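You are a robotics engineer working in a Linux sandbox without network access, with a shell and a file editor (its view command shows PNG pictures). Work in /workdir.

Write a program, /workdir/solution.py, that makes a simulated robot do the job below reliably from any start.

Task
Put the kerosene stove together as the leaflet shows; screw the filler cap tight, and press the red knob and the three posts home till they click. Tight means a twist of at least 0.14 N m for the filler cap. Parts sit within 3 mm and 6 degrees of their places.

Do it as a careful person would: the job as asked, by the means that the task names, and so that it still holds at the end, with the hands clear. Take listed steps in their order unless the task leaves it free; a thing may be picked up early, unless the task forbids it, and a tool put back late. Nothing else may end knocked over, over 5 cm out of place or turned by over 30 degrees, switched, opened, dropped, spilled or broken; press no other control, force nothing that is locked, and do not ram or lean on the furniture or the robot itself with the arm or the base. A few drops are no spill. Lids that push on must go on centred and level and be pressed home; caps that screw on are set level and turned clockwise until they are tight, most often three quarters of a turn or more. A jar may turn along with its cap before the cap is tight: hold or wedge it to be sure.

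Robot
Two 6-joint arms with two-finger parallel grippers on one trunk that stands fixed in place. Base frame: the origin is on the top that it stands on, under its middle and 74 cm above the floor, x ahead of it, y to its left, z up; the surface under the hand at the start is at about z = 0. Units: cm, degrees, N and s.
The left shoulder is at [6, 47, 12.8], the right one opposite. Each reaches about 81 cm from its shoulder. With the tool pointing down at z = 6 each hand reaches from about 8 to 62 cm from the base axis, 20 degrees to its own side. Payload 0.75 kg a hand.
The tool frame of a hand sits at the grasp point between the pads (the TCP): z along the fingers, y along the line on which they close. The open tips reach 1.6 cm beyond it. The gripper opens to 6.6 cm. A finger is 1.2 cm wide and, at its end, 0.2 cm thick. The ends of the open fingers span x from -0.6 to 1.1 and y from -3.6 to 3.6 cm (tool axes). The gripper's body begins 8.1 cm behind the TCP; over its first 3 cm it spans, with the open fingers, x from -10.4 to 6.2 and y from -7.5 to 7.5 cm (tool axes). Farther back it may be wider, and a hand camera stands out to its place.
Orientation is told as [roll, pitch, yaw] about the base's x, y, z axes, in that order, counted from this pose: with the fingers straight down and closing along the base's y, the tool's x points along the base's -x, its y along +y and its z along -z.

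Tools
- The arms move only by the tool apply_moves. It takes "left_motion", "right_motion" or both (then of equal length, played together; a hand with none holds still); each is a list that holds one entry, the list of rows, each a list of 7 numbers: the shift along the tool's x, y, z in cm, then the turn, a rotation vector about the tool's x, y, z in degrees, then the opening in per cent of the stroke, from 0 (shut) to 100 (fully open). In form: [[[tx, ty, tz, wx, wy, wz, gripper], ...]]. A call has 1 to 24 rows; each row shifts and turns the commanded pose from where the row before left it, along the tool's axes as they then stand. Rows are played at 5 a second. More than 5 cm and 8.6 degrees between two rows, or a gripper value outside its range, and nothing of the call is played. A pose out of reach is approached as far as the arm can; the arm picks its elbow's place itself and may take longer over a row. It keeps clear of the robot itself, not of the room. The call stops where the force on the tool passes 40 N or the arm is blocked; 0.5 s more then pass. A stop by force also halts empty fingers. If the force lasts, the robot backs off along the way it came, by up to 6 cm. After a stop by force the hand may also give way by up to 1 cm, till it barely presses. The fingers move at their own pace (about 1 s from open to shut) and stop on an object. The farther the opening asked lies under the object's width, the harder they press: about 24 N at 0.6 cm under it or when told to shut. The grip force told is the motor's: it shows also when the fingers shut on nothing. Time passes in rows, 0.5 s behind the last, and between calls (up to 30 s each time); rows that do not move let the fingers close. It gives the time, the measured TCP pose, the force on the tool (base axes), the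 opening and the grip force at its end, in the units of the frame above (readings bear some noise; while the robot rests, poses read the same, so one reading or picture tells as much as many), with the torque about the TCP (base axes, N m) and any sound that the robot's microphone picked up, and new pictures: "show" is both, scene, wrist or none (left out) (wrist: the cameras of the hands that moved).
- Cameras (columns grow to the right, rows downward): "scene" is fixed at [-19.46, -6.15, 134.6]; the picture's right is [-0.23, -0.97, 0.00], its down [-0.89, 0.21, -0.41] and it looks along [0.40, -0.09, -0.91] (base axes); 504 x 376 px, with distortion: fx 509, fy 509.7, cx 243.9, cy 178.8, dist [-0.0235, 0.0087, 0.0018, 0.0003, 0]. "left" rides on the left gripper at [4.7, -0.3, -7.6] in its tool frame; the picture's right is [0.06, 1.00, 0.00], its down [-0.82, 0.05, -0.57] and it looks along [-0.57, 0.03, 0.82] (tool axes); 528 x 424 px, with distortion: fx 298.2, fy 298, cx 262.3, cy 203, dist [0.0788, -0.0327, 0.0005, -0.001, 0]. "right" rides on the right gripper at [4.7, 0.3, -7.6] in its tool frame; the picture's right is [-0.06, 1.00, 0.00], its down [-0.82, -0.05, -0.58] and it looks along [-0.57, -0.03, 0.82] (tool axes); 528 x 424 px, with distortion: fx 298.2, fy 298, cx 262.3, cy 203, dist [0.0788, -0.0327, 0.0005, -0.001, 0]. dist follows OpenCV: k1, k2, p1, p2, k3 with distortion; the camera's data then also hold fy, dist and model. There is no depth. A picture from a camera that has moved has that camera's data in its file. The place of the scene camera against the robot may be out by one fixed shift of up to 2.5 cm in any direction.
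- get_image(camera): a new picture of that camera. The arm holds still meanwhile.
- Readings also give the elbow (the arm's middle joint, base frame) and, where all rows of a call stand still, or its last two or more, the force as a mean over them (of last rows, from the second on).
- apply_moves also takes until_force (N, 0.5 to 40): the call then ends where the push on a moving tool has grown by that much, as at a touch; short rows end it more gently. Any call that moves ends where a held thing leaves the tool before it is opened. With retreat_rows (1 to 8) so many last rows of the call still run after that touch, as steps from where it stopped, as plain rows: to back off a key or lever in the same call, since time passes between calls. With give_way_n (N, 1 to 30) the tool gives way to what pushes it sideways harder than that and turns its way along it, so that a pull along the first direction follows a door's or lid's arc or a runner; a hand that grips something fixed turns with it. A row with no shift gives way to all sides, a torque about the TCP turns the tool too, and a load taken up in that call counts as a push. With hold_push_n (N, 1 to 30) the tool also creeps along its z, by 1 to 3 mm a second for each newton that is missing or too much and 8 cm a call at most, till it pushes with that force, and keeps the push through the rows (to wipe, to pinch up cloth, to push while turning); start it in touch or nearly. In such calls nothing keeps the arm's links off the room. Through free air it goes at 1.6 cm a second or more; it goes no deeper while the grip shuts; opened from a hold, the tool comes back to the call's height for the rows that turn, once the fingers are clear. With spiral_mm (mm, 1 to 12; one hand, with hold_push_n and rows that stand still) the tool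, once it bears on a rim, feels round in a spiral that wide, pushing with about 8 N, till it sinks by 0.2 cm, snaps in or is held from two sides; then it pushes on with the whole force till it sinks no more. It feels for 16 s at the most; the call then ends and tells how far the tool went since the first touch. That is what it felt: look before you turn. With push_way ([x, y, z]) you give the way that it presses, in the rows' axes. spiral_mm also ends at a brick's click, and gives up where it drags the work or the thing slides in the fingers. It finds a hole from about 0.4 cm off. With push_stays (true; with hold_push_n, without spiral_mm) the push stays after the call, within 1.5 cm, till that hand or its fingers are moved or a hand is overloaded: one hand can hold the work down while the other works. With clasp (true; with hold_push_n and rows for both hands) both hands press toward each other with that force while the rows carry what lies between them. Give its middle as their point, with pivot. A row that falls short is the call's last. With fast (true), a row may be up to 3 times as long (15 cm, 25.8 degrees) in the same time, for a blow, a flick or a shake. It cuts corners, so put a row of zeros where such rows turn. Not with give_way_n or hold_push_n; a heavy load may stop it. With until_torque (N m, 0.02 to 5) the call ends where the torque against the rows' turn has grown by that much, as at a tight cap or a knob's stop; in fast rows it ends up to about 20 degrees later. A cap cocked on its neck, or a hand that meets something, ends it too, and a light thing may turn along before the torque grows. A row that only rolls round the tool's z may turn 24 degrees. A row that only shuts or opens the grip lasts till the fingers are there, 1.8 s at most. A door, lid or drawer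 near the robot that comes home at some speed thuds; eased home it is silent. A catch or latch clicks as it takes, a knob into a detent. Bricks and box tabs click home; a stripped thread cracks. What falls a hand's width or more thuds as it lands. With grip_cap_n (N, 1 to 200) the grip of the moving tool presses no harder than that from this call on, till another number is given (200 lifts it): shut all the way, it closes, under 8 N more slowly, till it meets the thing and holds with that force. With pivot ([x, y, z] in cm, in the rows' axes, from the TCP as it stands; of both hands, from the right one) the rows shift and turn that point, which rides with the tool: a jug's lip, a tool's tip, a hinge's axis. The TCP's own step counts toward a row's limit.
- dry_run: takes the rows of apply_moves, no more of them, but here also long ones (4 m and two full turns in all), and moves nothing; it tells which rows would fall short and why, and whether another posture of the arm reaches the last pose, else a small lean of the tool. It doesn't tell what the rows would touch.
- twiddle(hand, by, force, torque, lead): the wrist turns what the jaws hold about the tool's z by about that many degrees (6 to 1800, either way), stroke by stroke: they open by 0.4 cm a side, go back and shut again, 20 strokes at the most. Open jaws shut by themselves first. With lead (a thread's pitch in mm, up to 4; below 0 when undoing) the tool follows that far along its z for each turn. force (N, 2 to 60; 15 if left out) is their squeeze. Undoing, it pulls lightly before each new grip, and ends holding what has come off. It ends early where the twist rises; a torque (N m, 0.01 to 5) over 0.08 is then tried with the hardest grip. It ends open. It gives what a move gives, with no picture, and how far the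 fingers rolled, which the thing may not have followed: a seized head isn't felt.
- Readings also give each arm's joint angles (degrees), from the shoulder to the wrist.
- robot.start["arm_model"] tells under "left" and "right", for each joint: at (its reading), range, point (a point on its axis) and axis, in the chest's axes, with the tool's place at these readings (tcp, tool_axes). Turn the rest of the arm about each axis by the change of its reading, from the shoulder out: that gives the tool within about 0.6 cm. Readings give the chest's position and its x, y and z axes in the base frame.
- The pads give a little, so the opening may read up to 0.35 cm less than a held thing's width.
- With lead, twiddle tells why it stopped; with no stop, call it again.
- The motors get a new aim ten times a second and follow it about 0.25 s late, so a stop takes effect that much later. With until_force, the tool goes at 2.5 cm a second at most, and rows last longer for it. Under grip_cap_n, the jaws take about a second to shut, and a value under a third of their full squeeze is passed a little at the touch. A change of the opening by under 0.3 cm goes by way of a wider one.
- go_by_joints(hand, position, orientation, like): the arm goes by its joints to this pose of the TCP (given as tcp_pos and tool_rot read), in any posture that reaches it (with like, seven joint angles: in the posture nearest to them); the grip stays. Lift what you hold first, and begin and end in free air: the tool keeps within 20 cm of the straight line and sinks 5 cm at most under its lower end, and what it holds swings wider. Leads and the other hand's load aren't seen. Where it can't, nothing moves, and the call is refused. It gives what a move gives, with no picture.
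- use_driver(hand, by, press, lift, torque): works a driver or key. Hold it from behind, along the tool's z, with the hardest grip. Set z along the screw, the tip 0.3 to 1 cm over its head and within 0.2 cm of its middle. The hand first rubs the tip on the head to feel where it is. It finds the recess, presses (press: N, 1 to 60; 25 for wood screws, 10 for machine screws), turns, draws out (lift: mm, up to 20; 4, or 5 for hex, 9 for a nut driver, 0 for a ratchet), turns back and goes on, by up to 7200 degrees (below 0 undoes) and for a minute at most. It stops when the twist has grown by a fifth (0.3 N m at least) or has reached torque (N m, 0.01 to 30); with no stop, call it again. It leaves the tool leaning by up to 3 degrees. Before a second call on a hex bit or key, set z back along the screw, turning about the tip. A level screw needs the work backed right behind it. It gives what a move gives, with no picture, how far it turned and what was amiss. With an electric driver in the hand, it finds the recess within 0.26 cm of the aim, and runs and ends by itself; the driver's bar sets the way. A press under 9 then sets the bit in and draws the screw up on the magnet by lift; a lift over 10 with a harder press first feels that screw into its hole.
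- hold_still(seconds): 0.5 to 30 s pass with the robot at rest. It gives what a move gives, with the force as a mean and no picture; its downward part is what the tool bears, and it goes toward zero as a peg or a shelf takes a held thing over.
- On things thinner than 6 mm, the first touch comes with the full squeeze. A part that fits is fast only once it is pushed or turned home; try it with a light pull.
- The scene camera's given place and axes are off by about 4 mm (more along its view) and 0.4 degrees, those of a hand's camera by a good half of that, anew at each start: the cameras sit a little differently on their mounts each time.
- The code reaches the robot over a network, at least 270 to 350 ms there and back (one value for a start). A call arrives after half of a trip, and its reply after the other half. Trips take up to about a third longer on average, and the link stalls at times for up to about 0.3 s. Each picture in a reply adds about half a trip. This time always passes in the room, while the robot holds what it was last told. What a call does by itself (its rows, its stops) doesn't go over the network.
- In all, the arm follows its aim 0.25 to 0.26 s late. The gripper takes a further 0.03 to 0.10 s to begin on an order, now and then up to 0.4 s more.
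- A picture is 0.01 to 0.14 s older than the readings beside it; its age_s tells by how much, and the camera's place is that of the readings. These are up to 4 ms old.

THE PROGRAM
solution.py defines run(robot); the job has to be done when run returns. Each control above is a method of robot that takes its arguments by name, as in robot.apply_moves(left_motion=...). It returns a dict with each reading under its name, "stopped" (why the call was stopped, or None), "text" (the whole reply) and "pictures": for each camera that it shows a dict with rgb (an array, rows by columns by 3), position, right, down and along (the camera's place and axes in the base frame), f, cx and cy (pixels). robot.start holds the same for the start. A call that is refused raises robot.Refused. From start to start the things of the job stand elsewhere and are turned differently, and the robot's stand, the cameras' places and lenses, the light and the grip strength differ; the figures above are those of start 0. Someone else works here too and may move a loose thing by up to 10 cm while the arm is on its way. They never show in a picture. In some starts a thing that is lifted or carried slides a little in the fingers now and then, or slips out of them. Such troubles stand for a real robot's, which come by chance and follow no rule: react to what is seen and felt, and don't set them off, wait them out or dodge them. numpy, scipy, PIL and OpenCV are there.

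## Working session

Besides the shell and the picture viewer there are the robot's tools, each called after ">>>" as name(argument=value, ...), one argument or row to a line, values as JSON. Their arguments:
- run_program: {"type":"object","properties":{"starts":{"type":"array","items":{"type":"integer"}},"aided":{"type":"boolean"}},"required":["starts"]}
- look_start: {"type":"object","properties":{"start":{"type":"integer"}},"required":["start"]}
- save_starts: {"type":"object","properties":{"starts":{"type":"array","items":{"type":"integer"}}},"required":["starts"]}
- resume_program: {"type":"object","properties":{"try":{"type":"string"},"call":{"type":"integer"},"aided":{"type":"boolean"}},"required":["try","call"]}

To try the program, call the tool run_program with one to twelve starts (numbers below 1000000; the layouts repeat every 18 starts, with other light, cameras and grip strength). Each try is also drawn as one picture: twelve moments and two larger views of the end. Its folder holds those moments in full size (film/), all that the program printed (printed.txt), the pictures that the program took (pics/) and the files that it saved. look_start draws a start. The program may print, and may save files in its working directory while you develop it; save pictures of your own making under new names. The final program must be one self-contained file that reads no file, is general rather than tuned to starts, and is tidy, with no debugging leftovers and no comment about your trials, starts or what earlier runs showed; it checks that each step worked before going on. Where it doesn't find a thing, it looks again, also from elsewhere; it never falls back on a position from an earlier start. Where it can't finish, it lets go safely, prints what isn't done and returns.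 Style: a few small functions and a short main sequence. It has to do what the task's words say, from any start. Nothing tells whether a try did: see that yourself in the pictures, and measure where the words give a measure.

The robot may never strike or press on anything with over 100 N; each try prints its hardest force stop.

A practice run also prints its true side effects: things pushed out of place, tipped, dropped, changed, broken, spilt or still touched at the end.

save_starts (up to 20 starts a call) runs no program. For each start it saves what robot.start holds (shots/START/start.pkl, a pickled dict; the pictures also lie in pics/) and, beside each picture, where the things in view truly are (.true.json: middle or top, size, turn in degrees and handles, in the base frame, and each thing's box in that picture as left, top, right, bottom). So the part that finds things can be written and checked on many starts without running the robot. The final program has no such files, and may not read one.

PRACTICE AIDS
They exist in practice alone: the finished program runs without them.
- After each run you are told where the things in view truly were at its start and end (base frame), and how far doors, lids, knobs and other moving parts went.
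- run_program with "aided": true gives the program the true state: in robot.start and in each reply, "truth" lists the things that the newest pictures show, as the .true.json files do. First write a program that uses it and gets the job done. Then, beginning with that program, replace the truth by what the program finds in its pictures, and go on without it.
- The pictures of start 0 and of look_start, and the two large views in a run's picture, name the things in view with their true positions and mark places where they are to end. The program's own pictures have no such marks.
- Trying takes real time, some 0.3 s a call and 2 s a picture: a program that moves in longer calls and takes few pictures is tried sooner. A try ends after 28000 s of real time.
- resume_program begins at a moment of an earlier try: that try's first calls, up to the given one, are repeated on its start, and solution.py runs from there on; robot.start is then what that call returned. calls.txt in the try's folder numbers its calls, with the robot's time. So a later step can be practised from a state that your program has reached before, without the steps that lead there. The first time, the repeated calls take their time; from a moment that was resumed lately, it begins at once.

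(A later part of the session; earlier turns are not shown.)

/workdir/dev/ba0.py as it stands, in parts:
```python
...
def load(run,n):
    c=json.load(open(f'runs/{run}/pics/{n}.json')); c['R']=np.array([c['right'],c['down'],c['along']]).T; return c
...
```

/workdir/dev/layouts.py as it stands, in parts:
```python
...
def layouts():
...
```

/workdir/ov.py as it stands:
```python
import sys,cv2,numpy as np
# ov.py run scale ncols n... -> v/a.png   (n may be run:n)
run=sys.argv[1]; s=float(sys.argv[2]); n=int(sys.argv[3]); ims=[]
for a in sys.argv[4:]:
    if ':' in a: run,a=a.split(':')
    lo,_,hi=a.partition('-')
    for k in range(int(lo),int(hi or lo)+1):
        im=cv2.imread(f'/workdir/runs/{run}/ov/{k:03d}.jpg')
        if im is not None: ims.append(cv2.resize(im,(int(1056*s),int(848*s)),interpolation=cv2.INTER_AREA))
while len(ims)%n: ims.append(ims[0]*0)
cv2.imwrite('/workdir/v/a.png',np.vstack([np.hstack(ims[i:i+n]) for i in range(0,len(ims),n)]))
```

```bash
cd /workdir; cat dev/replay.py dev/ins.py dev/edit.py dev/x4.py; ls dev runs | head -150
```

```text
# replay.Run(name).view(n) -> View of overlay n (with .items); .job(call) -> Job at last checkpoint before call
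import sys,pickle,glob,os; sys.path.insert(0,'/workdir/dev')
import lib
from lib import *
lib.note=lambda *a:None; lib.note_view=lambda *a,**k:None; lib.note_views=lambda *a:None
class Run:
    def __init__(s,name):
        s.dir=f'/workdir/runs/{name}'; s.log=pickle.load(open(s.dir+'/log.pkl','rb'))
        files=[f for f in sorted(glob.glob(s.dir+'/pics/*.png')) if not os.path.basename(f).startswith('000')]
        calls=[e for e in s.log if 'r' in e and e['r'].get('pictures')]
        assert len(files)==len(calls),(len(files),len(calls))
        s.pics={e['call']:(f,e) for f,e in zip(files,calls)}; s.views={e['n']:e for e in s.log if 'view' in e}
    def view(s,n):
        e=s.views[n]; call=e['call']
        if e['view']=='survey':
            call=min(s.pics,key=lambda c:norm(np.subtract(list(s.pics[c][1]['r']['pictures'].values())[0]['position'],e['pose'][:3,3]))+(1e3 if c>call else (call-c)*.002))
        f,c=s.pics[call]
        v=View(dict(list(c['r']['pictures'].values())[0],rgb=cv2.imread(f)[...,::-1].copy())); v.pose=e['pose']; v.free=np.unpackbits(e['free']).reshape(v.free.shape).astype(bool)
        v.items=e['items']; v.name=e['view']; v.call=call; v.reply=c['r']; return v
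    def job(s,call):
        k=max(c for c in (int(os.path.basename(f)[:-4]) for f in glob.glob(s.dir+'/cp/*.pkl')) if c<call)
        return restore(None,f'{s.dir}/cp/{k}.pkl')
def show(ims,n=3,scale=.5):
    ims=[cv2.resize(i,None,fx=scale,fy=scale,interpolation=cv2.INTER_AREA) for i in ims]
    while len(ims)%n: ims.append(ims[0]*0)
    cv2.imwrite('/workdir/v/a.png',np.vstack([np.hstack(ims[i:i+n]) for i in range(0,len(ims),n)]))
import re,sys,glob
# ins.py runglob partname: one line for each insertion attempt
for f in sorted(glob.glob(f'/workdir/runs/{sys.argv[1]}/log.txt')):
    name=None; loads=[]; trim=None; out=[]
    for l in open(f):
        l=l.rstrip()
        m=re.search(r'\] grasp (.*) cost (\S+) lean (\S+)',l)
        if m: name,lean=m[1],m[3]; loads=[]
        if name!=sys.argv[2]: continue
        m=re.search(r'\] load (\S+) \d+ \[(.*?)\]',l)
        if m: v=[float(x) for x in m[2].split()]; loads.append(f'{v[0]:.2f},{v[2]:.2f},{v[4]:.1f}')
        m=re.search(r'\] trim \[(.*?)\]',l)
        if m: trim=[float(x) for x in m[1].split()][:2]
        m=re.search(r'\[(\d+) .*\] lower (\S+) (\S+) rel \[(.*?)\] F \[(.*?)\]',l)
        if m:
            v=[float(x) for x in m[4].split()]
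            if loads: print(f'\n{f.split("/")[-2][4:]} c{m[1]} L{lean} {"loads "+" ".join(loads) if len(sys.argv)<4 else ""} trim {trim}',end=''); loads=[]
            print(f' | {v[0]:.2f} {v[1]:.2f} {v[2]:.2f} F{m[5].split(",")[2].strip()}',end='')
        m=re.search(r'\] check (\S+) \d+ \[(.*?)\]',l)
        if m: print(' CHK',m[1],' '.join(m[2].split()[:3]),end='')
        if 'TROUBLE' in l: print(' XX',l.split('TROUBLE')[1][-14:],end='')
print()
def edit(p, *pairs):
    p='/workdir/src/'+p; s=open(p).read()
    for a,b in pairs:
        if isinstance(a,tuple):
            i=s.index(a[0]); j=s.index(a[1],i) if a[1] else len(s); s=s[:i]+b+s[j:]
        else:
            assert s.count(a)==1,(p,a,s.count(a)); s=s.replace(a,b)
    open(p,'w').write(s)

def run(robot):
    job = restore(robot, '/workdir/runs/010_start30/cp/153.pkl'); arm = job.right; cap = job.parts[1]
    def hold(height):
        tool = raised(job.tank.pose @ cap.seat, cap.level + 0.8 + height) @ DOWN
        return tool @ pose(rz=-60 - arm.solve(tool)[5])
    go(job, arm, arm.solve(hold(3)))
    note_truth(arm, cap, look=True)
    for stroke in range(2):
        arm.line(hold(0), pace=0.8, opening=cap.width + 1.4)
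        note("miss", between(hold(0), arm.tool()))
        arm.play([arm.q], opening=0, rest=3)
        note("grip", arm.q[5], arm.reply["right_force"], arm.reply["right_moment"], arm.width, arm.reply['right_grip_force'])
        for step in [2] * 8 + [4] * 4 + [8] * 2:
            arm.send([(0, 0, 0, 0, 0, step)] + [np.zeros(6)] * 2)
            note("twist", step, arm.q[5], between(hold(0), arm.tool())[:3], arm.reply["right_force"], arm.reply["right_moment"], arm.width)
        arm.opening = cap.width + 1.4
        arm.send([np.zeros(6)] * 4)
        note("open", arm.q[5], arm.reply["right_force"], arm.reply["right_moment"], arm.width)
        note_truth(arm, cap, look=True)
dev:
an10.py
an5.py
an5b.py
an5c.py
an7.py
an8.py
an9.py
ba0.py
base0.py
cal_held.py
e1.py
e2.py
e3.py
edit.py
g2.py
g3.py
g4.py
g_fing.py
g_fing2.py
g_parts.py
g_tank.py
held.py
ins.py
kin.py
layouts.py
lib.py
moved.py
pnp5.pkl
pnp5.py
replay.py
shapes.py
t1.py
t10.py
t2.py
t3.py
t4.py
t5.py
t6.py
t7.py
t8.py
t9.py
t_all.py
t_posts.py
util.py
v4.pkl
v9.pkl
vis.py
x0.py
x1.py
x2.py
x3.py
x4.py

runs:
002_start9
003_start9
004_start4
004_start9
005_start1
005_start13
005_start15
005_start22
005_start27
005_start7
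006_start4
006_start9
007_start4
007_start9
008_start12
008_start4
008_start6
009_start18
009_start19
009_start20
009_start21
009_start22
009_start23
009_start24
009_start25
009_start26
010_start30
010_start33
011_start30
012_start36
012_start37
012_start38
012_start39
012_start40
012_start41
012_start42
012_start43
013_start44
013_start45
013_start46
013_start47
013_start48
013_start49
014_start50
014_start51
014_start52
014_start53
014_start54
014_start55
015_start57
015_start59
015_start60
015_start63
015_start64
015_start68
015_start72
015_start73
```

```bash
cd /workdir && grep -vE "   play|view " runs/015_start72/log.txt | sed -n '1,200p' | cut -c1-330 | tail -60; cat runs/015_start72/printed.txt | tail -30; ls runs/015_start72
```

```text
[62 102] survey tank (array([ 32.54, -17.24]), 1)
[62 102]    fits [(0.62, 0.286, 43, -39), (0.26, 0.05, 47, 2), (0.21, 0.037, 50, 4)]
[62 102] survey ring (array([ 42.64, -39.06]), 7)
[62 102]    fits [(0.56, 0.148, 23, 9), (0.56, 0.148, 23, 9), (0.55, 0.147, 23, 9), (0.32, 0.044, 19, 11)]
[62 102] survey rack (array([22.79,  9.03]), -19)
[62 102]    fits [(0.54, 0.248, 47, 2), (0.25, 0.068, 26, -55), (0.33, 0.091, 49, 2)]
[62 102] survey plate (array([47.15,  1.98]), 4)
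[62 102]    fits [(0.55, 0.283, 26, -55), (0.26, 0.08, 27, -54), (0.31, 0.068, 41, -59)]
[62 102] survey shield (array([ 26.22, -54.94]), 0)
[62 102]    fits [(0.68, 0.291, 41, -57), (0.26, 0.057, 59, -28), (0.24, 0.051, 56, -28), (0.28, 0.044, 42, -59), (0.23, 0.028, 18, -60)]
[62 102] survey wide sleeve (array([ 40.6 , -57.45]), 0)
[62 102]    fits [(0.62, 0.216, 51, -17), (0.36, 0.069, 38, 33), (0.15, 0.03, 17, -25), (0.36, 0.054, 23, 36), (0.26, 0.039, 58, 8)]
[62 102] survey spreader (array([ 51.48, -17.2 ]), 0)
[62 102]    fits [(0.57, 0.155, 44, 15), (0.3, 0.05, 35, 24), (0.31, 0.047, 21, 28), (0.24, 0.034, 28, 23), (0.15, 0.016, 17, -27)]
[62 102] survey narrow sleeve (array([44.17, 15.31]), 0)
[62 102]    fits [(0.68, 0.376, 17, -26), (0.25, 0.051, 58, -31), (0.24, 0.045, 43, -50), (0.36, 0.059, 40, 31), (0.2, 0.031, 33, -44)]
[62 102] survey cap (array([ 17.28, -25.7 ]), 0)
[62 102]    fits [(0.62, 0.301, 18, -41)]
[62 102] survey knob (array([ 18.18, -41.5 ]), 0)
[62 102] grasp knob cost 5.12 lean 8.0 heading 30.0 [ 18.18 -41.5    0.  ]
[65 133] found 0.65 60 [ 0.06 -0.04  0.    0.   -0.   -0.  ]
[67 137]   >> apply_moves right hand out of reach, approached as far as the arm can: row 2 (row 2: the arm would meet the robot's body; short by 0.4 cm and 0.0 degrees)
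[67 137] TROUBLE the arm was stopped
[72 146] grasp knob cost 5.08 lean 8.0 heading 30.0 [ 18.25 -41.5    0.  ]
[76 151] found 0.59 60 [ 0.04  0.01  0.   -0.   -0.   -0.  ]
[78 156]   >> apply_moves right hand out of reach, approached as far as the arm can: row 3 (row 3: the arm would meet the robot's body; short by 0.7 cm and 0.0 degrees)
[78 156] TROUBLE the arm was stopped
[83 164] grasp knob cost 5.06 lean 8.0 heading 30.0 [ 18.27 -41.47   0.01]
[87 169] found 0.55 60 [ 0.06  0.04 -0.    0.   -0.    0.  ]
[89 174]   >> apply_moves right hand out of reach, approached as far as the arm can: row 3 (row 3: the arm would meet the robot's body; short by 0.7 cm and 0.0 degrees)
[89 174] TROUBLE the arm was stopped
[94 182] grasp knob cost 5.03 lean 8.0 heading 30.0 [ 18.31 -41.4    0.  ]
[98 188] found 0.56 60 [-0.01 -0.   -0.    0.    0.    0.  ]
[100 192]   >> apply_moves right hand out of reach, approached as far as the arm can: row 2 (row 2: the arm would meet the robot's body; short by 0.8 cm and 0.0 degrees)
[100 192] TROUBLE the arm was stopped
[105 200] grasp knob cost 5.04 lean 8.0 heading 30.0 [ 18.3  -41.41   0.  ]
[109 206] found 0.57 60 [ 0.02 -0.01 -0.    0.   -0.    0.  ]
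[111 210]   >> apply_moves right hand out of reach, approached as far as the arm can: row 2 (row 2: the arm would meet the robot's body; short by 0.6 cm and 0.0 degrees)
[111 210] TROUBLE the arm was stopped
[116 218] grasp knob cost 5.03 lean 8.0 heading 30.0 [ 18.32 -41.41  -0.  ]
[120 224] found 0.57 60 [-0.01  0.02 -0.    0.    0.    0.  ]
[122 229]   >> apply_moves right hand out of reach, approached as far as the arm can: row 3 (row 3: the arm would meet the robot's body; short by 0.8 cm and 0.0 degrees)
[122 229] TROUBLE the arm was stopped
[127 237] grasp knob cost 5.04 lean 8.0 heading 30.0 [ 18.31 -41.4   -0.  ]
[131 243] found 0.55 60 [-0.   -0.02 -0.    0.   -0.    0.  ]
[133 247]   >> apply_moves right hand out of reach, approached as far as the arm can: row 2 (row 2: the arm would meet the robot's body; short by 0.6 cm and 0.0 degrees)
[133 247] TROUBLE the arm was stopped
[138 255] grasp knob cost 5.04 lean 8.0 heading 30.0 [ 18.31 -41.41  -0.01]
[142 261] found 0.59 60 [ 0.01  0.01 -0.    0.    0.    0.  ]
[144 266]   >> apply_moves right hand out of reach, approached as far as the arm can: row 3 (row 3: the arm would meet the robot's body; short by 0.6 cm and 0.0 degrees)
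[144 266] TROUBLE the arm was stopped
[149 274] grasp knob cost 5.04 lean 8.0 heading 30.0 [ 18.31 -41.4   -0.01]
[153 279] found 0.56 60 [ 0.01 -0.02 -0.    0.   -0.    0.  ]
[155 283]   >> apply_moves right hand out of reach, approached as far as the arm can: row 2 (row 2: the arm would meet the robot's body; short by 0.6 cm and 0.0 degrees)
[155 283] TROUBLE the arm was stopped
[160 292] grasp knob cost 5.04 lean 8.0 heading 30.0 [ 18.33 -41.41  -0.01]
[164 297] found 0.58 60 [-0.    0.01 -0.    0.    0.    0.  ]
[166 302]   >> apply_moves right hand out of reach, approached as far as the arm can: row 2 (row 2: the arm would meet the robot's body; short by 0.6 cm and 0.0 degrees)
[166 302] TROUBLE the arm was stopped
[171 310] real 250.58 cpu 48.43
Stopped: the arm was stopped. Not fitted: knob, cap, tube, tube, tube, tube, tube, tube, plate, shield, wide sleeve, narrow sleeve, spreader, post, post, post, ring.
calls.txt
cp
film
film.png
log.pkl
log.txt
ov
pics
printed.txt
solution.py
```

```bash
cd /workdir && python3 - <<'E'
import pickle,sys
sys.path.insert(0,'dev')
from replay import *
L=pickle.load(open('runs/015_start72/log.pkl','rb'))
n=0
for e in L:
    if 'r' in e and 'short' in e['r']['text']:
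        n+=1
        if n<5:
            print(e['call'],e['name'],{k:(v if 'motion' not in k else np.round(v,2).tolist()) for k,v in e['kw'].items()}); print(e['r']['text'][:1500]); print()
E
```

```text
67 apply_moves {'right_motion': [[[-0.05, 0.07, 0.72, -0.23, -0.16, 0.2, 66.77], [-0.07, 0.06, 0.77, -0.09, 0.08, -0.13, 66.77], [-0.07, 0.06, 0.77, -0.1, 0.08, -0.13, 66.77], [-0.07, 0.07, 0.77, -0.11, 0.08, -0.13, 66.77], [0.0, 0.0, 0.0, 0.0, 0.0, 0.0, 66.77]]], 'until_force': 14}
clock: 137.4
left_tcp_pos: [39.79, 47.11, 28.37]
left_tool_rot: [-0.2, -0.3, 0.5]
left_force: [-0.1, -0.6, 0.0]
left_moment: [0.01, -0.03, -0.01]
left_width: 6.6
left_grip_force: 0.0
left_joint angles: [-0.3, -3.4, 0.0, 83.4, 0.2, 99.8, 0.1]
left_elbow: [10.2, 47.01, 43.07]
right_tcp_pos: [19.02, -42.27, 3.98]
right_tool_rot: [-2.5, 8.7, 32.5]
right_force: [0.6, 0.3, 1.9]
right_moment: [0.02, 0.03, -0.02]
right_width: 4.39
right_grip_force: 0.1
right_joint angles: [25.2, -23.6, 0.0, 152.8, -4.2, 59.3, -5.2]
right_elbow: [0.1, -49.8, 42.69]
right hand out of reach, approached as far as the arm can: row 2 (row 2: the arm would meet the robot's body; short by 0.4 cm and 0.0 degrees)
right joints allow a turn about the tool's z of: [40.0, 0.0]
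chest position: [-0.0, 0.0, 12.79]
chest axes: [[1.0, 0.0, 0.0], [0.0, 1.0, 0.0], [0.0, 0.0, 1.0]]

78 apply_moves {'right_motion': [[[-0.13, -0.03, 0.71, 0.22, -0.12, -0.24, 66.77], [-0.02, 0.04, 0.77, -0.05, 0.08, -0.1, 66.77], [-0.02, 0.05, 0.77, -0.06, 0.08, -0.09, 66.77], [-0.02, 0.05, 0.77, -0.07, 0.07, -0.09, 66.77], [0.0, 0.0, 0.0, 0.0, 0.0, 0.0, 66.77]]], 'until_force': 14}
clock: 155.6
left_tcp_pos: [40.03, 46.97, 28.48]
left_tool_rot: [0.1, -0.3, 0.1]
left_force: [-2.0, 0.9, -1.7]
left_moment: [-0.04, -0.02, 0.01]
left_width: 6.6
left_grip_force: 0.0
left_joint angles: [0.1, -2.9, 0.0, 82.6, -0.1, 100.1, 0.1]
left_elbow: [10.4, 47.02, 43.09]
right_tcp_pos: [19.17, -42.11, 3.53]
right_tool_rot: [-2.3, 8.7, 32.7]
right_force: [1.0, 0.0, 0.8]
right_moment: [0.04, 0.03, -0.02]
right_width: 4.39
right_grip_force: 0.0
right_joint angles: [25.3, -22.2, 0.0, 153.0, -4.0, 57.7, -5.2]
right_elbow: [0.69, -49.5, 42.82]
right hand out of reach, approached as far as the arm can: row 3 (row 3: the arm would meet the robot's body; short by 0.7 cm and 0.0 degrees)
right joints allow a turn about the tool's z of: [30.0, 0.0]
chest position: [-0.0, 0.0, 12.79]
chest axes: [[1.0, 0.0, 0.0], [0.0, 1.0, 0.0], [0.0, 0.0, 1.0]]

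89 apply_moves {'right_motion': [[[-0.05, -0.02, 0.73, -0.28, -0.02, 0.22, 66.77], [-0.06, 0.06, 0.76, -0.1, 0.0, -0.11, 66.77], [-0.06, 0.06, 0.76, -0.1, 0.0, -0.11, 66.77], [-0.06, 0.07, 0.76, -0.11, 0.0, -0.11, 66.77], [0.0, 0.0, 0.0, 0.0, 0.0, 0.0, 66.77]]], 'until_force': 14}
clock: 174.1
left_tcp_pos: [39.8, 47.0, 28.15]
left_tool_rot: [0.1, 0.4, 0.1]
left_force: [1.0, -0.2, 0.1]
left_moment: [0.01, -0.02, 0.07]
left_width: 6.6
left_grip_force: 0.0
left_joint angles: [0.0, -3.0, 0.0, 83.4, -0.1, 100.1, 0.1]
left_elbow: [10.4, 47.02, 43.09]
right_tcp_pos: [19.15, -42.24, 3.51]
right_tool_rot: [-2.1, 9.1, 32.2]
right_force: [-0.3, 1.6, 1.7]
right_moment: [-0.05, 0.02, 0.0]
right_width: 4.39
right_grip_force: 0.0
right_joint angles: [24.7, -22.0, 0.0, 152.9, -3.9, 57.9, -5.4]
right_elbow: [0.77, -49.41, 42.9]
right hand out of reach, approached as far as the arm can: row 3 (row 3: the arm would meet the robot's body; short by 0.7 cm and 0.0 degrees)
right joints allow a turn about the tool's z of: [30.0, 0.0]
chest position: [-0.0, 0.0, 12.79]
chest axes: [[1.0, 0.0, 0.0], [0.0, 1.0, 0.0], [0.0, 0.0, 1.0]]

100 apply_moves {'right_motion': [[[-0.08, -0.07, 1.03, -0.01, 0.13, 0.03, 66.77], [-0.07, 0.04, 0.97, -0.09, -0.13, -0.08, 66.77], [-0.07, 0.04, 0.97, -0.1, -0.13, -0.08, 66.77], [0.0, 0.0, 0.0, 0.0, 0.0, 0.0, 66.77]]], 'until_force': 14}
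clock: 192.0
left_tcp_pos: [40.1, 47.02, 28.53]
left_tool_rot: [-0.1, -0.6, 0.1]
left_force: [-2.2, -0.7, -1.0]
left_moment: [0.01, 0.01, 0.01]
left_width: 6.6
left_grip_force: 0.1
left_joint angles: [-0.1, -3.0, 0.0, 82.6, 0.1, 99.9, 0.0]
left_elbow: [10.41, 47.01, 43.09]
right_tcp_pos: [19.04, -42.04, 3.64]
right_tool_rot: [-2.3, 9.3, 32.8]
right_force: [0.1, 1.3, 1.7]
right_moment: [-0.01, 0.01, 0.01]
right_width: 4.39
right_grip_force: 0.0
right_joint angles: [25.7, -22.1, 0.0, 152.6, -4.0, 58.6, -5.0]
right_elbow: [0.82, -49.51, 42.8]
right hand out of reach, approached as far as the arm can: row 2 (row 2: the arm would meet the robot's body; short by 0.8 cm and 0.0 degrees)
right joints allow a turn about the tool's z of: [30.0, 0.0]
chest position: [-0.0, 0.0, 12.79]
chest axes: [[1.0, 0.0, 0.0], [0.0, 1.0, 0.0], [0.0, 0.0, 1.0]]
```

```bash
cd /workdir && grep -h "dry_run" runs/01[2-5]*/log.txt | cut -c1-260 | head -40; python3 - <<'E'
import pickle,sys
sys.path.insert(0,'dev')
from replay import *
L=pickle.load(open('runs/015_start72/log.pkl','rb'))
for e in L:
    if 'r' in e and e['call'] in (63,74):
        print(e['call'],e['name'],{k:(v if 'motion' not in k else np.round(v,2).tolist()[0][-5:]) for k,v in e['kw'].items()}); print(e['r']['text'][:1500]); print()
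E
```

```text
[63 104]   >> dry_run right hand would fall short: row 18, 19 (row 18: the arm would meet the robot's body; short by 0.7 cm and 0.0 degrees; no clear posture reaches the last pose from here; it does with the tool turned by [10.0, 9.0, -6.0] degrees about the b
[64 104]   >> dry_run right hand would fall short: row 22 (row 22: the arm would meet the robot's body; short by 2.2 cm and 0.0 degrees; no clear posture reaches the last pose from here; it does with the tool turned by [10.0, 9.0, -6.0] degrees about the base 
[65 104]   >> dry_run right hand would fall short: row 12 (row 12: the arm would meet the robot's body; short by 2.7 cm and 0.0 degrees; no clear posture reaches the last pose from here; it does with the tool turned by [10.0, 9.0, -6.0] degrees about the base 
[84 161]   >> dry_run right hand would fall short: row 19 (row 19: the arm would meet the robot's body; short by 3.0 cm and 0.0 degrees; no clear posture reaches the last pose from here; it does with the tool turned by [-4.0, 14.0, -4.0] degrees about the base
[85 161]   >> dry_run right hand would fall short: row 21 (row 21: the arm would meet the robot's body; short by 3.1 cm and 0.0 degrees; no clear posture reaches the last pose from here; it does with the tool turned by [-4.0, 14.0, -4.0] degrees about the base
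[86 161]   >> dry_run right hand would fall short: row 18 (row 18: the arm would meet the robot's body; short by 3.4 cm and 0.0 degrees; no clear posture reaches the last pose from here; it does with the tool turned by [-4.0, 14.0, -4.0] degrees about the base
[83 162]   >> dry_run right hand would fall short: row 18 (row 18: the arm would meet the robot's body; short by 4.0 cm and 0.0 degrees; no clear posture reaches the last pose from here; it does with the tool turned by [-10.0, 10.0, -3.0] degrees about the bas
[84 162]   >> dry_run right hand would fall short: row 17 (row 17: the arm would meet the robot's body; short by 3.9 cm and 0.0 degrees; no clear posture reaches the last pose from here; it does with the tool turned by [-10.0, 10.0, -3.0] degrees about the bas
[85 162]   >> dry_run right hand would fall short: row 16 (row 16: the arm would meet the robot's body; short by 3.7 cm and 0.0 degrees; no clear posture reaches the last pose from here; it does with the tool turned by [-10.0, 11.0, -3.0] degrees about the bas
63 dry_run {'right_motion': [[1.93, -1.95, 1.43, 1.31, 3.23, -6.87, 100.0], [2.25, -1.37, 1.68, 0.48, 4.14, -6.77, 100.0], [1.84, -0.35, 2.69, -0.74, 8.97, -4.32, 100.0], [0.16, 0.27, 3.19, -0.61, 4.09, -0.59, 100.0], [-0.4, 0.34, 4.22, -0.4, -0.06, -0.66, 100.0]]}
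every row is in reach

74 dry_run {'right_motion': [[-0.04, 0.01, 0.01, 0.01, 0.39, 0.04, 100.0], [-0.02, 0.02, 0.05, 0.02, 0.49, 0.03, 100.0], [-0.2, 0.15, 2.1, -0.13, -0.02, -0.32, 100.0], [-0.2, 0.16, 2.11, -0.17, -0.03, -0.33, 100.0], [-0.21, 0.17, 2.11, -0.22, -0.03, -0.33, 100.0]]}
every row is in reach
```

```bash
cd /workdir && cat dev/layouts.py dev/t_all.py; python3 - <<'E'
import sys
sys.path.insert(0,'dev')
from layouts import *
L=layouts()
for k,v in (L.items() if isinstance(L,dict) else enumerate(L)):
    try:
        print(k,{n:np.round(v[n][:2,3],1).tolist() for n in ('knob','cap')})
    except Exception as ex: print(k,type(v),ex)
E
```

```text
# layouts(): {layout: Job as after the first survey}, from run logs
import sys,re,glob; sys.path.insert(0,'/workdir/dev')
from replay import *
def layouts():
    out={}
    for f in sorted(glob.glob('/workdir/runs/01[2-9]*/log.txt')):
        s=int(f.split('start')[1].split('/')[0]); seen={}
        for l in open(f):
            m=re.search(r'\] survey (.*) \(array\(\[(.*)\]\), (-?\d+)\)',l)
            if m: seen.setdefault(m[1],pose(*[float(x) for x in m[2].split(',')],rz=float(m[3])))
        if len(seen)==10: out[s%18]=seen
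    return dict(sorted(out.items()))
def make(seen):
    job=restore(None,'/workdir/runs/014_start53/cp/3.pkl')
    for t in job.shapes(): t.pose,t.lost=seen[t.name].copy(),False
    job.fence_in(); return job
from layouts import *
L=layouts()
for k,seen in L.items():
    job=make(seen); line=''
    for part in job.parts:
        if part.name in sys.argv[1:]:
            if part.hole is not None: part.pose=job.rack.pose@part.hole
            o=grip_options(job,job.right,part,job.tank.pose@part.seat)
            line+=f' | {part.name} r{norm(part.pose[:2,3]-(6,-47)):.0f} '+(f'n{len(o)} L{np.degrees(np.arcsin(o[0][1][0,2])):.0f} c{o[0][0]:.1f} q{job.right.solve(o[0][2]@o[0][1]).round().astype(int).tolist()}' if o else 'NONE')
        part.placed,part.hole=True,None
    print(k,line,flush=True)
0 {'knob': [18.2, -41.5], 'cap': [17.3, -25.7]}
1 {'knob': [18.7, -44.0], 'cap': [13.6, -34.6]}
2 {'knob': [23.5, -44.7], 'cap': [15.6, -35.2]}
3 {'knob': [27.2, -39.8], 'cap': [20.4, -35.0]}
4 {'knob': [23.6, -31.0], 'cap': [18.1, -23.7]}
5 {'knob': [26.3, -39.1], 'cap': [16.6, -32.6]}
6 {'knob': [23.1, -51.3], 'cap': [14.3, -35.6]}
7 {'knob': [19.6, -30.7], 'cap': [10.4, -19.8]}
8 {'knob': [27.1, -40.4], 'cap': [15.8, -29.4]}
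9 {'knob': [21.3, -38.7], 'cap': [19.0, -26.3]}
10 {'knob': [26.8, -42.3], 'cap': [18.1, -26.2]}
11 {'knob': [23.5, -44.1], 'cap': [12.8, -24.1]}
12 {'knob': [20.4, -52.4], 'cap': [22.4, -46.1]}
13 {'knob': [10.7, -30.0], 'cap': [19.6, -34.7]}
14 {'knob': [24.9, -38.1], 'cap': [20.1, -33.9]}
15 {'knob': [18.9, -33.8], 'cap': [15.5, -21.1]}
16 {'knob': [25.2, -41.8], 'cap': [17.3, -32.3]}
17 {'knob': [20.0, -42.2], 'cap': [17.7, -31.8]}
```

```bash
cd /workdir && grep -nE "cal |adjust|TROUBLE|CHECKPOINT.*narrow" runs/015_start73/log.txt | cut -c1-230 | sed -n '18,100p'
```

```text
625:[394 803] view 85 cal 0.36
627:[397 810] view 86 cal 0.57
628:[397 810] adjust [-0.02  0.14  0.14  1.23  0.16  0.32 -0.   -0.   -0.   -0.17  2.33 -0.57] [22.4  -3.61] 26.56 rms 0.07
630:[400 818] view 87 cal 0.28
632:[403 823] view 88 cal 0.45
633:[403 823] adjust [-0.18  0.25 -0.32  3.67  1.4  -1.25 -0.56  0.14 -0.06  0.53  1.14  2.41] [21.97 -3.85] 23.38 rms 1.59
634:[403 823] TROUBLE the rack has moved or was not seen clearly
641:[413 845] view 89 cal 0.37
643:[416 853] view 90 cal 0.58
644:[416 853] adjust [-0.02  0.12  0.14  1.24  0.2   0.32 -0.   -0.   -0.   -0.23  2.34 -0.58] [22.39 -3.61] 26.56 rms 0.07
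646:[419 860] view 91 cal 0.24
648:[422 865] view 92 cal 0.45
649:[422 865] adjust [-0.17  0.24 -0.31  3.65  1.46 -1.18 -0.56  0.12 -0.06  0.51  1.08  2.26] [21.99 -3.81] 23.57 rms 1.61
650:[422 865] TROUBLE the rack has moved or was not seen clearly
657:[432 888] view 93 cal 0.38
659:[435 895] view 94 cal 0.56
660:[435 895] adjust [-0.02  0.14  0.14  1.2   0.18  0.32 -0.   -0.   -0.   -0.2   2.25 -0.57] [22.41 -3.61] 26.48 rms 0.07
662:[438 903] view 95 cal 0.26
664:[441 908] view 96 cal 0.42
665:[441 908] adjust [-0.16  0.24 -0.26  3.42  1.17 -1.25 -0.63  0.11 -0.04  0.33  1.32  2.41] [22.14 -3.94] 23.24 rms 1.66
666:[441 908] TROUBLE the rack has moved or was not seen clearly
673:[451 930] view 97 cal 0.38
675:[454 938] view 98 cal 0.57
676:[454 938] adjust [-0.02  0.14  0.14  1.22  0.16  0.32 -0.   -0.   -0.   -0.16  2.3  -0.57] [22.42 -3.62] 26.57 rms 0.07
678:[457 945] view 99 cal 0.28
680:[460 950] view 100 cal 0.44
681:[460 950] adjust [-0.15  0.21 -0.24  3.46  1.27 -1.11 -0.59  0.12 -0.05  0.5   1.2   2.11] [22.09 -3.84] 23.82 rms 1.59
682:[460 950] TROUBLE the rack has moved or was not seen clearly
689:[470 972] view 101 cal 0.38
691:[473 979] view 102 cal 0.57
692:[473 979] adjust [-0.02  0.12  0.13  1.23  0.18  0.33 -0.   -0.   -0.   -0.19  2.33 -0.59] [22.39 -3.61] 26.57 rms 0.08
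694:[476 987] view 103 cal 0.26
696:[479 992] view 104 cal 0.43
697:[479 992] adjust [-0.19  0.22 -0.27  3.77  1.27 -1.26 -0.57  0.11 -0.05  0.38  1.11  2.42] [21.95 -3.92] 23.45 rms 1.46
986:[668 1364] TROUBLE the ring has caught on a rim
1009:[682 1386] TROUBLE the ring has caught on a rim
1032:[696 1408] TROUBLE the ring has caught on a rim
1051:[708 1428] TROUBLE the ring has caught on a rim
1074:[722 1450] TROUBLE the ring has caught on a rim
1118:[755 1515] TROUBLE the ring has caught on a rim
1137:[767 1535] TROUBLE the ring has caught on a rim
1156:[779 1555] TROUBLE the ring has caught on a rim
1203:[814 1619] TROUBLE the ring has caught on a rim
1229:[830 1643] TROUBLE the ring has caught on a rim
```

```bash
cd /workdir && for r in runs/01[345]_*; do n=$(grep -cE "view .* cal " $r/log.txt); if [ $n -gt 8 ]; then echo $r; grep -E "cal |adjust" $r/log.txt | tail -n +17 | sed -E 's/.*view [0-9]+ cal/cal/; s/.*adjust.*rms/rms/' | tr '\n' ' '; echo; fi; done
```

```text
runs/013_start44
cal 0.59 rms 0.05 cal 0.63 rms 0.19 cal 0.57 rms 0.44 cal 0.56 rms 0.45 cal 0.65 rms 0.49 cal 0.68 rms 0.49 
runs/013_start46
cal 0.65 rms 0.05 cal 0.70 rms 0.17 cal 0.67 rms 0.24 cal 0.64 rms 0.28 cal 0.69 rms 0.3 cal 0.73 rms 0.33 
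runs/013_start47
cal 0.51 rms 0.06 cal 0.53 rms 0.13 cal 0.63 rms 0.77 cal 0.67 rms 0.71 
runs/013_start49
cal 0.61 rms 0.03 cal 0.63 rms 0.14 cal 0.63 rms 0.31 cal 0.62 rms 0.36 cal 0.65 rms 0.41 cal 0.69 rms 0.4 
runs/014_start50
cal 0.64 rms 0.05 cal 0.65 rms 0.22 cal 0.54 rms 0.28 cal 0.57 rms 0.33 cal 0.67 rms 0.57 cal 0.72 rms 0.58 
runs/014_start51
cal 0.63 rms 0.01 cal 0.63 rms 0.11 cal 0.62 rms 0.28 cal 0.56 rms 0.3 cal 0.68 rms 0.29 cal 0.66 rms 0.32 
runs/014_start52
cal 0.65 rms 0.06 cal 0.64 rms 0.31 cal 0.69 rms 0.26 cal 0.66 rms 0.26 cal 0.72 rms 0.34 cal 0.74 rms 0.36 
runs/014_start53
cal 0.48 rms 0.08 cal 0.49 rms 0.19 cal 0.47 rms 0.44 cal 0.43 rms 0.44 cal 0.60 rms 0.76 cal 0.58 rms 0.73 
runs/014_start55
cal 0.51 rms 0.09 cal 0.58 rms 0.8 cal 0.68 rms 1.12 cal 0.66 rms 1.09 
runs/015_start57
cal 0.53 rms 0.04 cal 0.52 rms 0.09 cal 0.55 rms 0.48 cal 0.54 rms 0.61 cal 0.55 rms 0.86 cal 0.54 rms 0.8 
runs/015_start59
cal 0.58 rms 0.01 cal 0.60 rms 0.3 cal 0.53 rms 0.43 cal 0.54 rms 0.5 cal 0.64 rms 0.82 cal 0.60 rms 0.79 
runs/015_start63
cal 0.64 rms 0.04 cal 0.67 rms 0.17 cal 0.65 rms 0.3 cal 0.59 rms 0.44 cal 0.71 rms 0.57 cal 0.73 rms 0.56 
runs/015_start64
cal 0.66 rms 0.05 cal 0.73 rms 0.23 cal 0.66 rms 0.3 cal 0.61 rms 0.29 cal 0.70 rms 0.29 cal 0.75 rms 0.34 
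runs/015_start68
cal 0.61 rms 0.05 cal 0.65 rms 0.25 cal 0.58 rms 0.32 cal 0.62 rms 0.29 cal 0.63 rms 0.49 cal 0.66 rms 0.45 
runs/015_start73
cal 0.36 cal 0.57 rms 0.07 cal 0.28 cal 0.45 rms 1.59 cal 0.37 cal 0.58 rms 0.07 cal 0.24 cal 0.45 rms 1.61 cal 0.38 cal 0.56 rms 0.07 cal 0.26 cal 0.42 rms 1.66 cal 0.38 cal 0.57 rms 0.07 cal 0.28 cal 0.44 rms 1.59 cal 0.38 cal 0.57 rms 0.08 cal 0.26 cal 0.43 rms 1.46 
```

```bash
cd /workdir && python3 ov.py 015_start73 0.6 2 n 85-88
```

```text
Traceback (most recent call last):
  File "/workdir/ov.py", line 7, in <module>
    for k in range(int(lo),int(hi or lo)+1):
                   ~~~^^^^
ValueError: invalid literal for int() with base 10: 'n'
```

View /workdir/v/a.png

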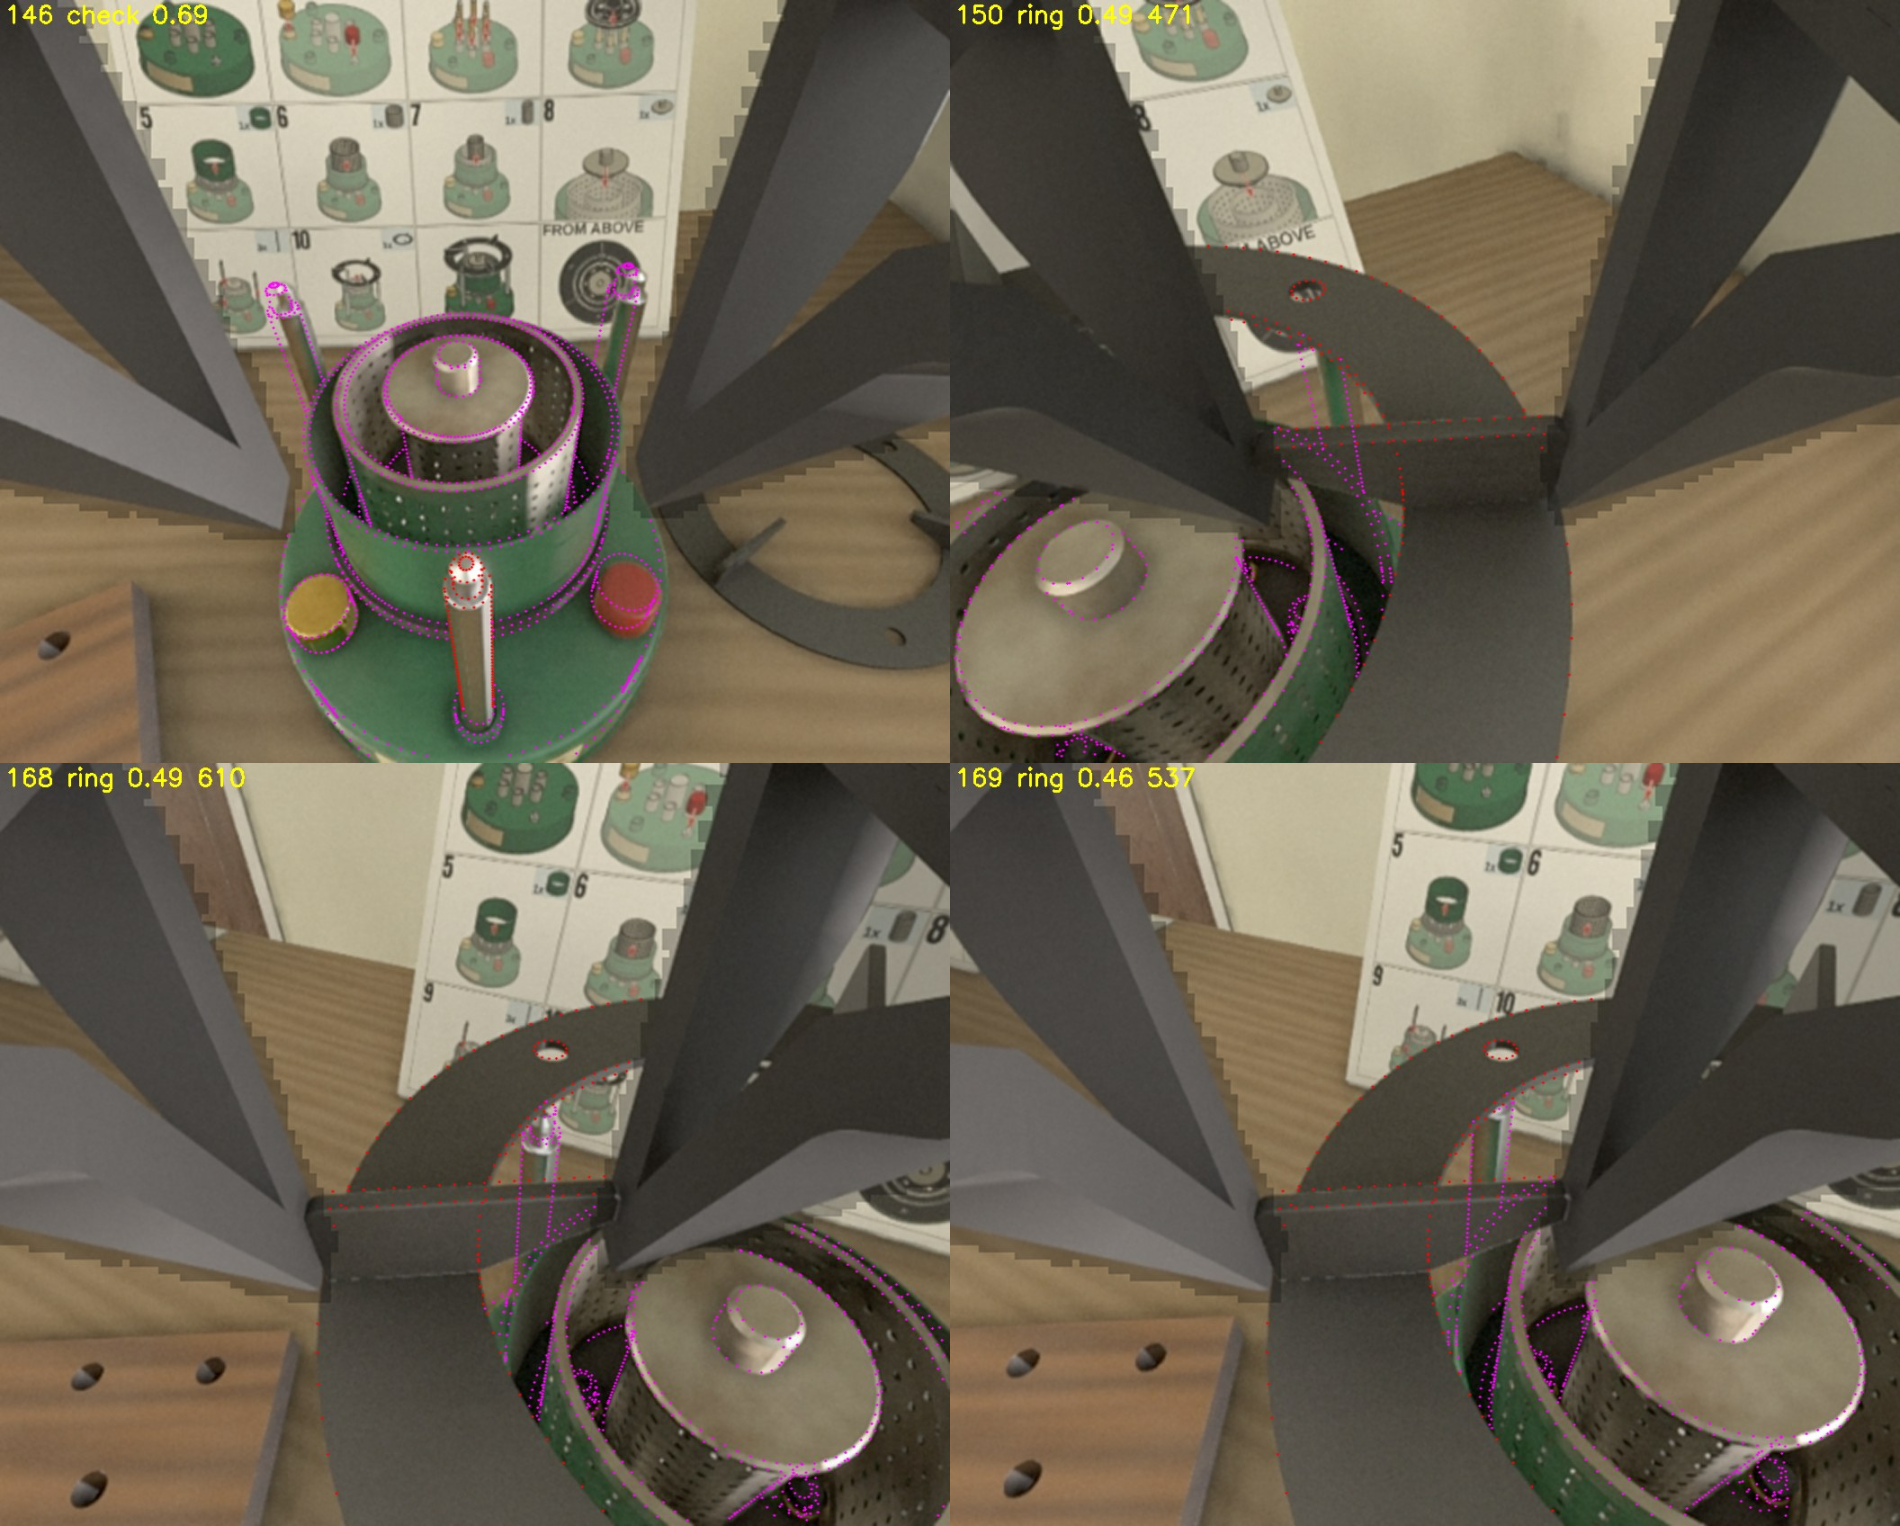

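```bash
cd /workdir && python3 ov.py 015_start73 0.6 2 85-88
```

```text
(no output)
```

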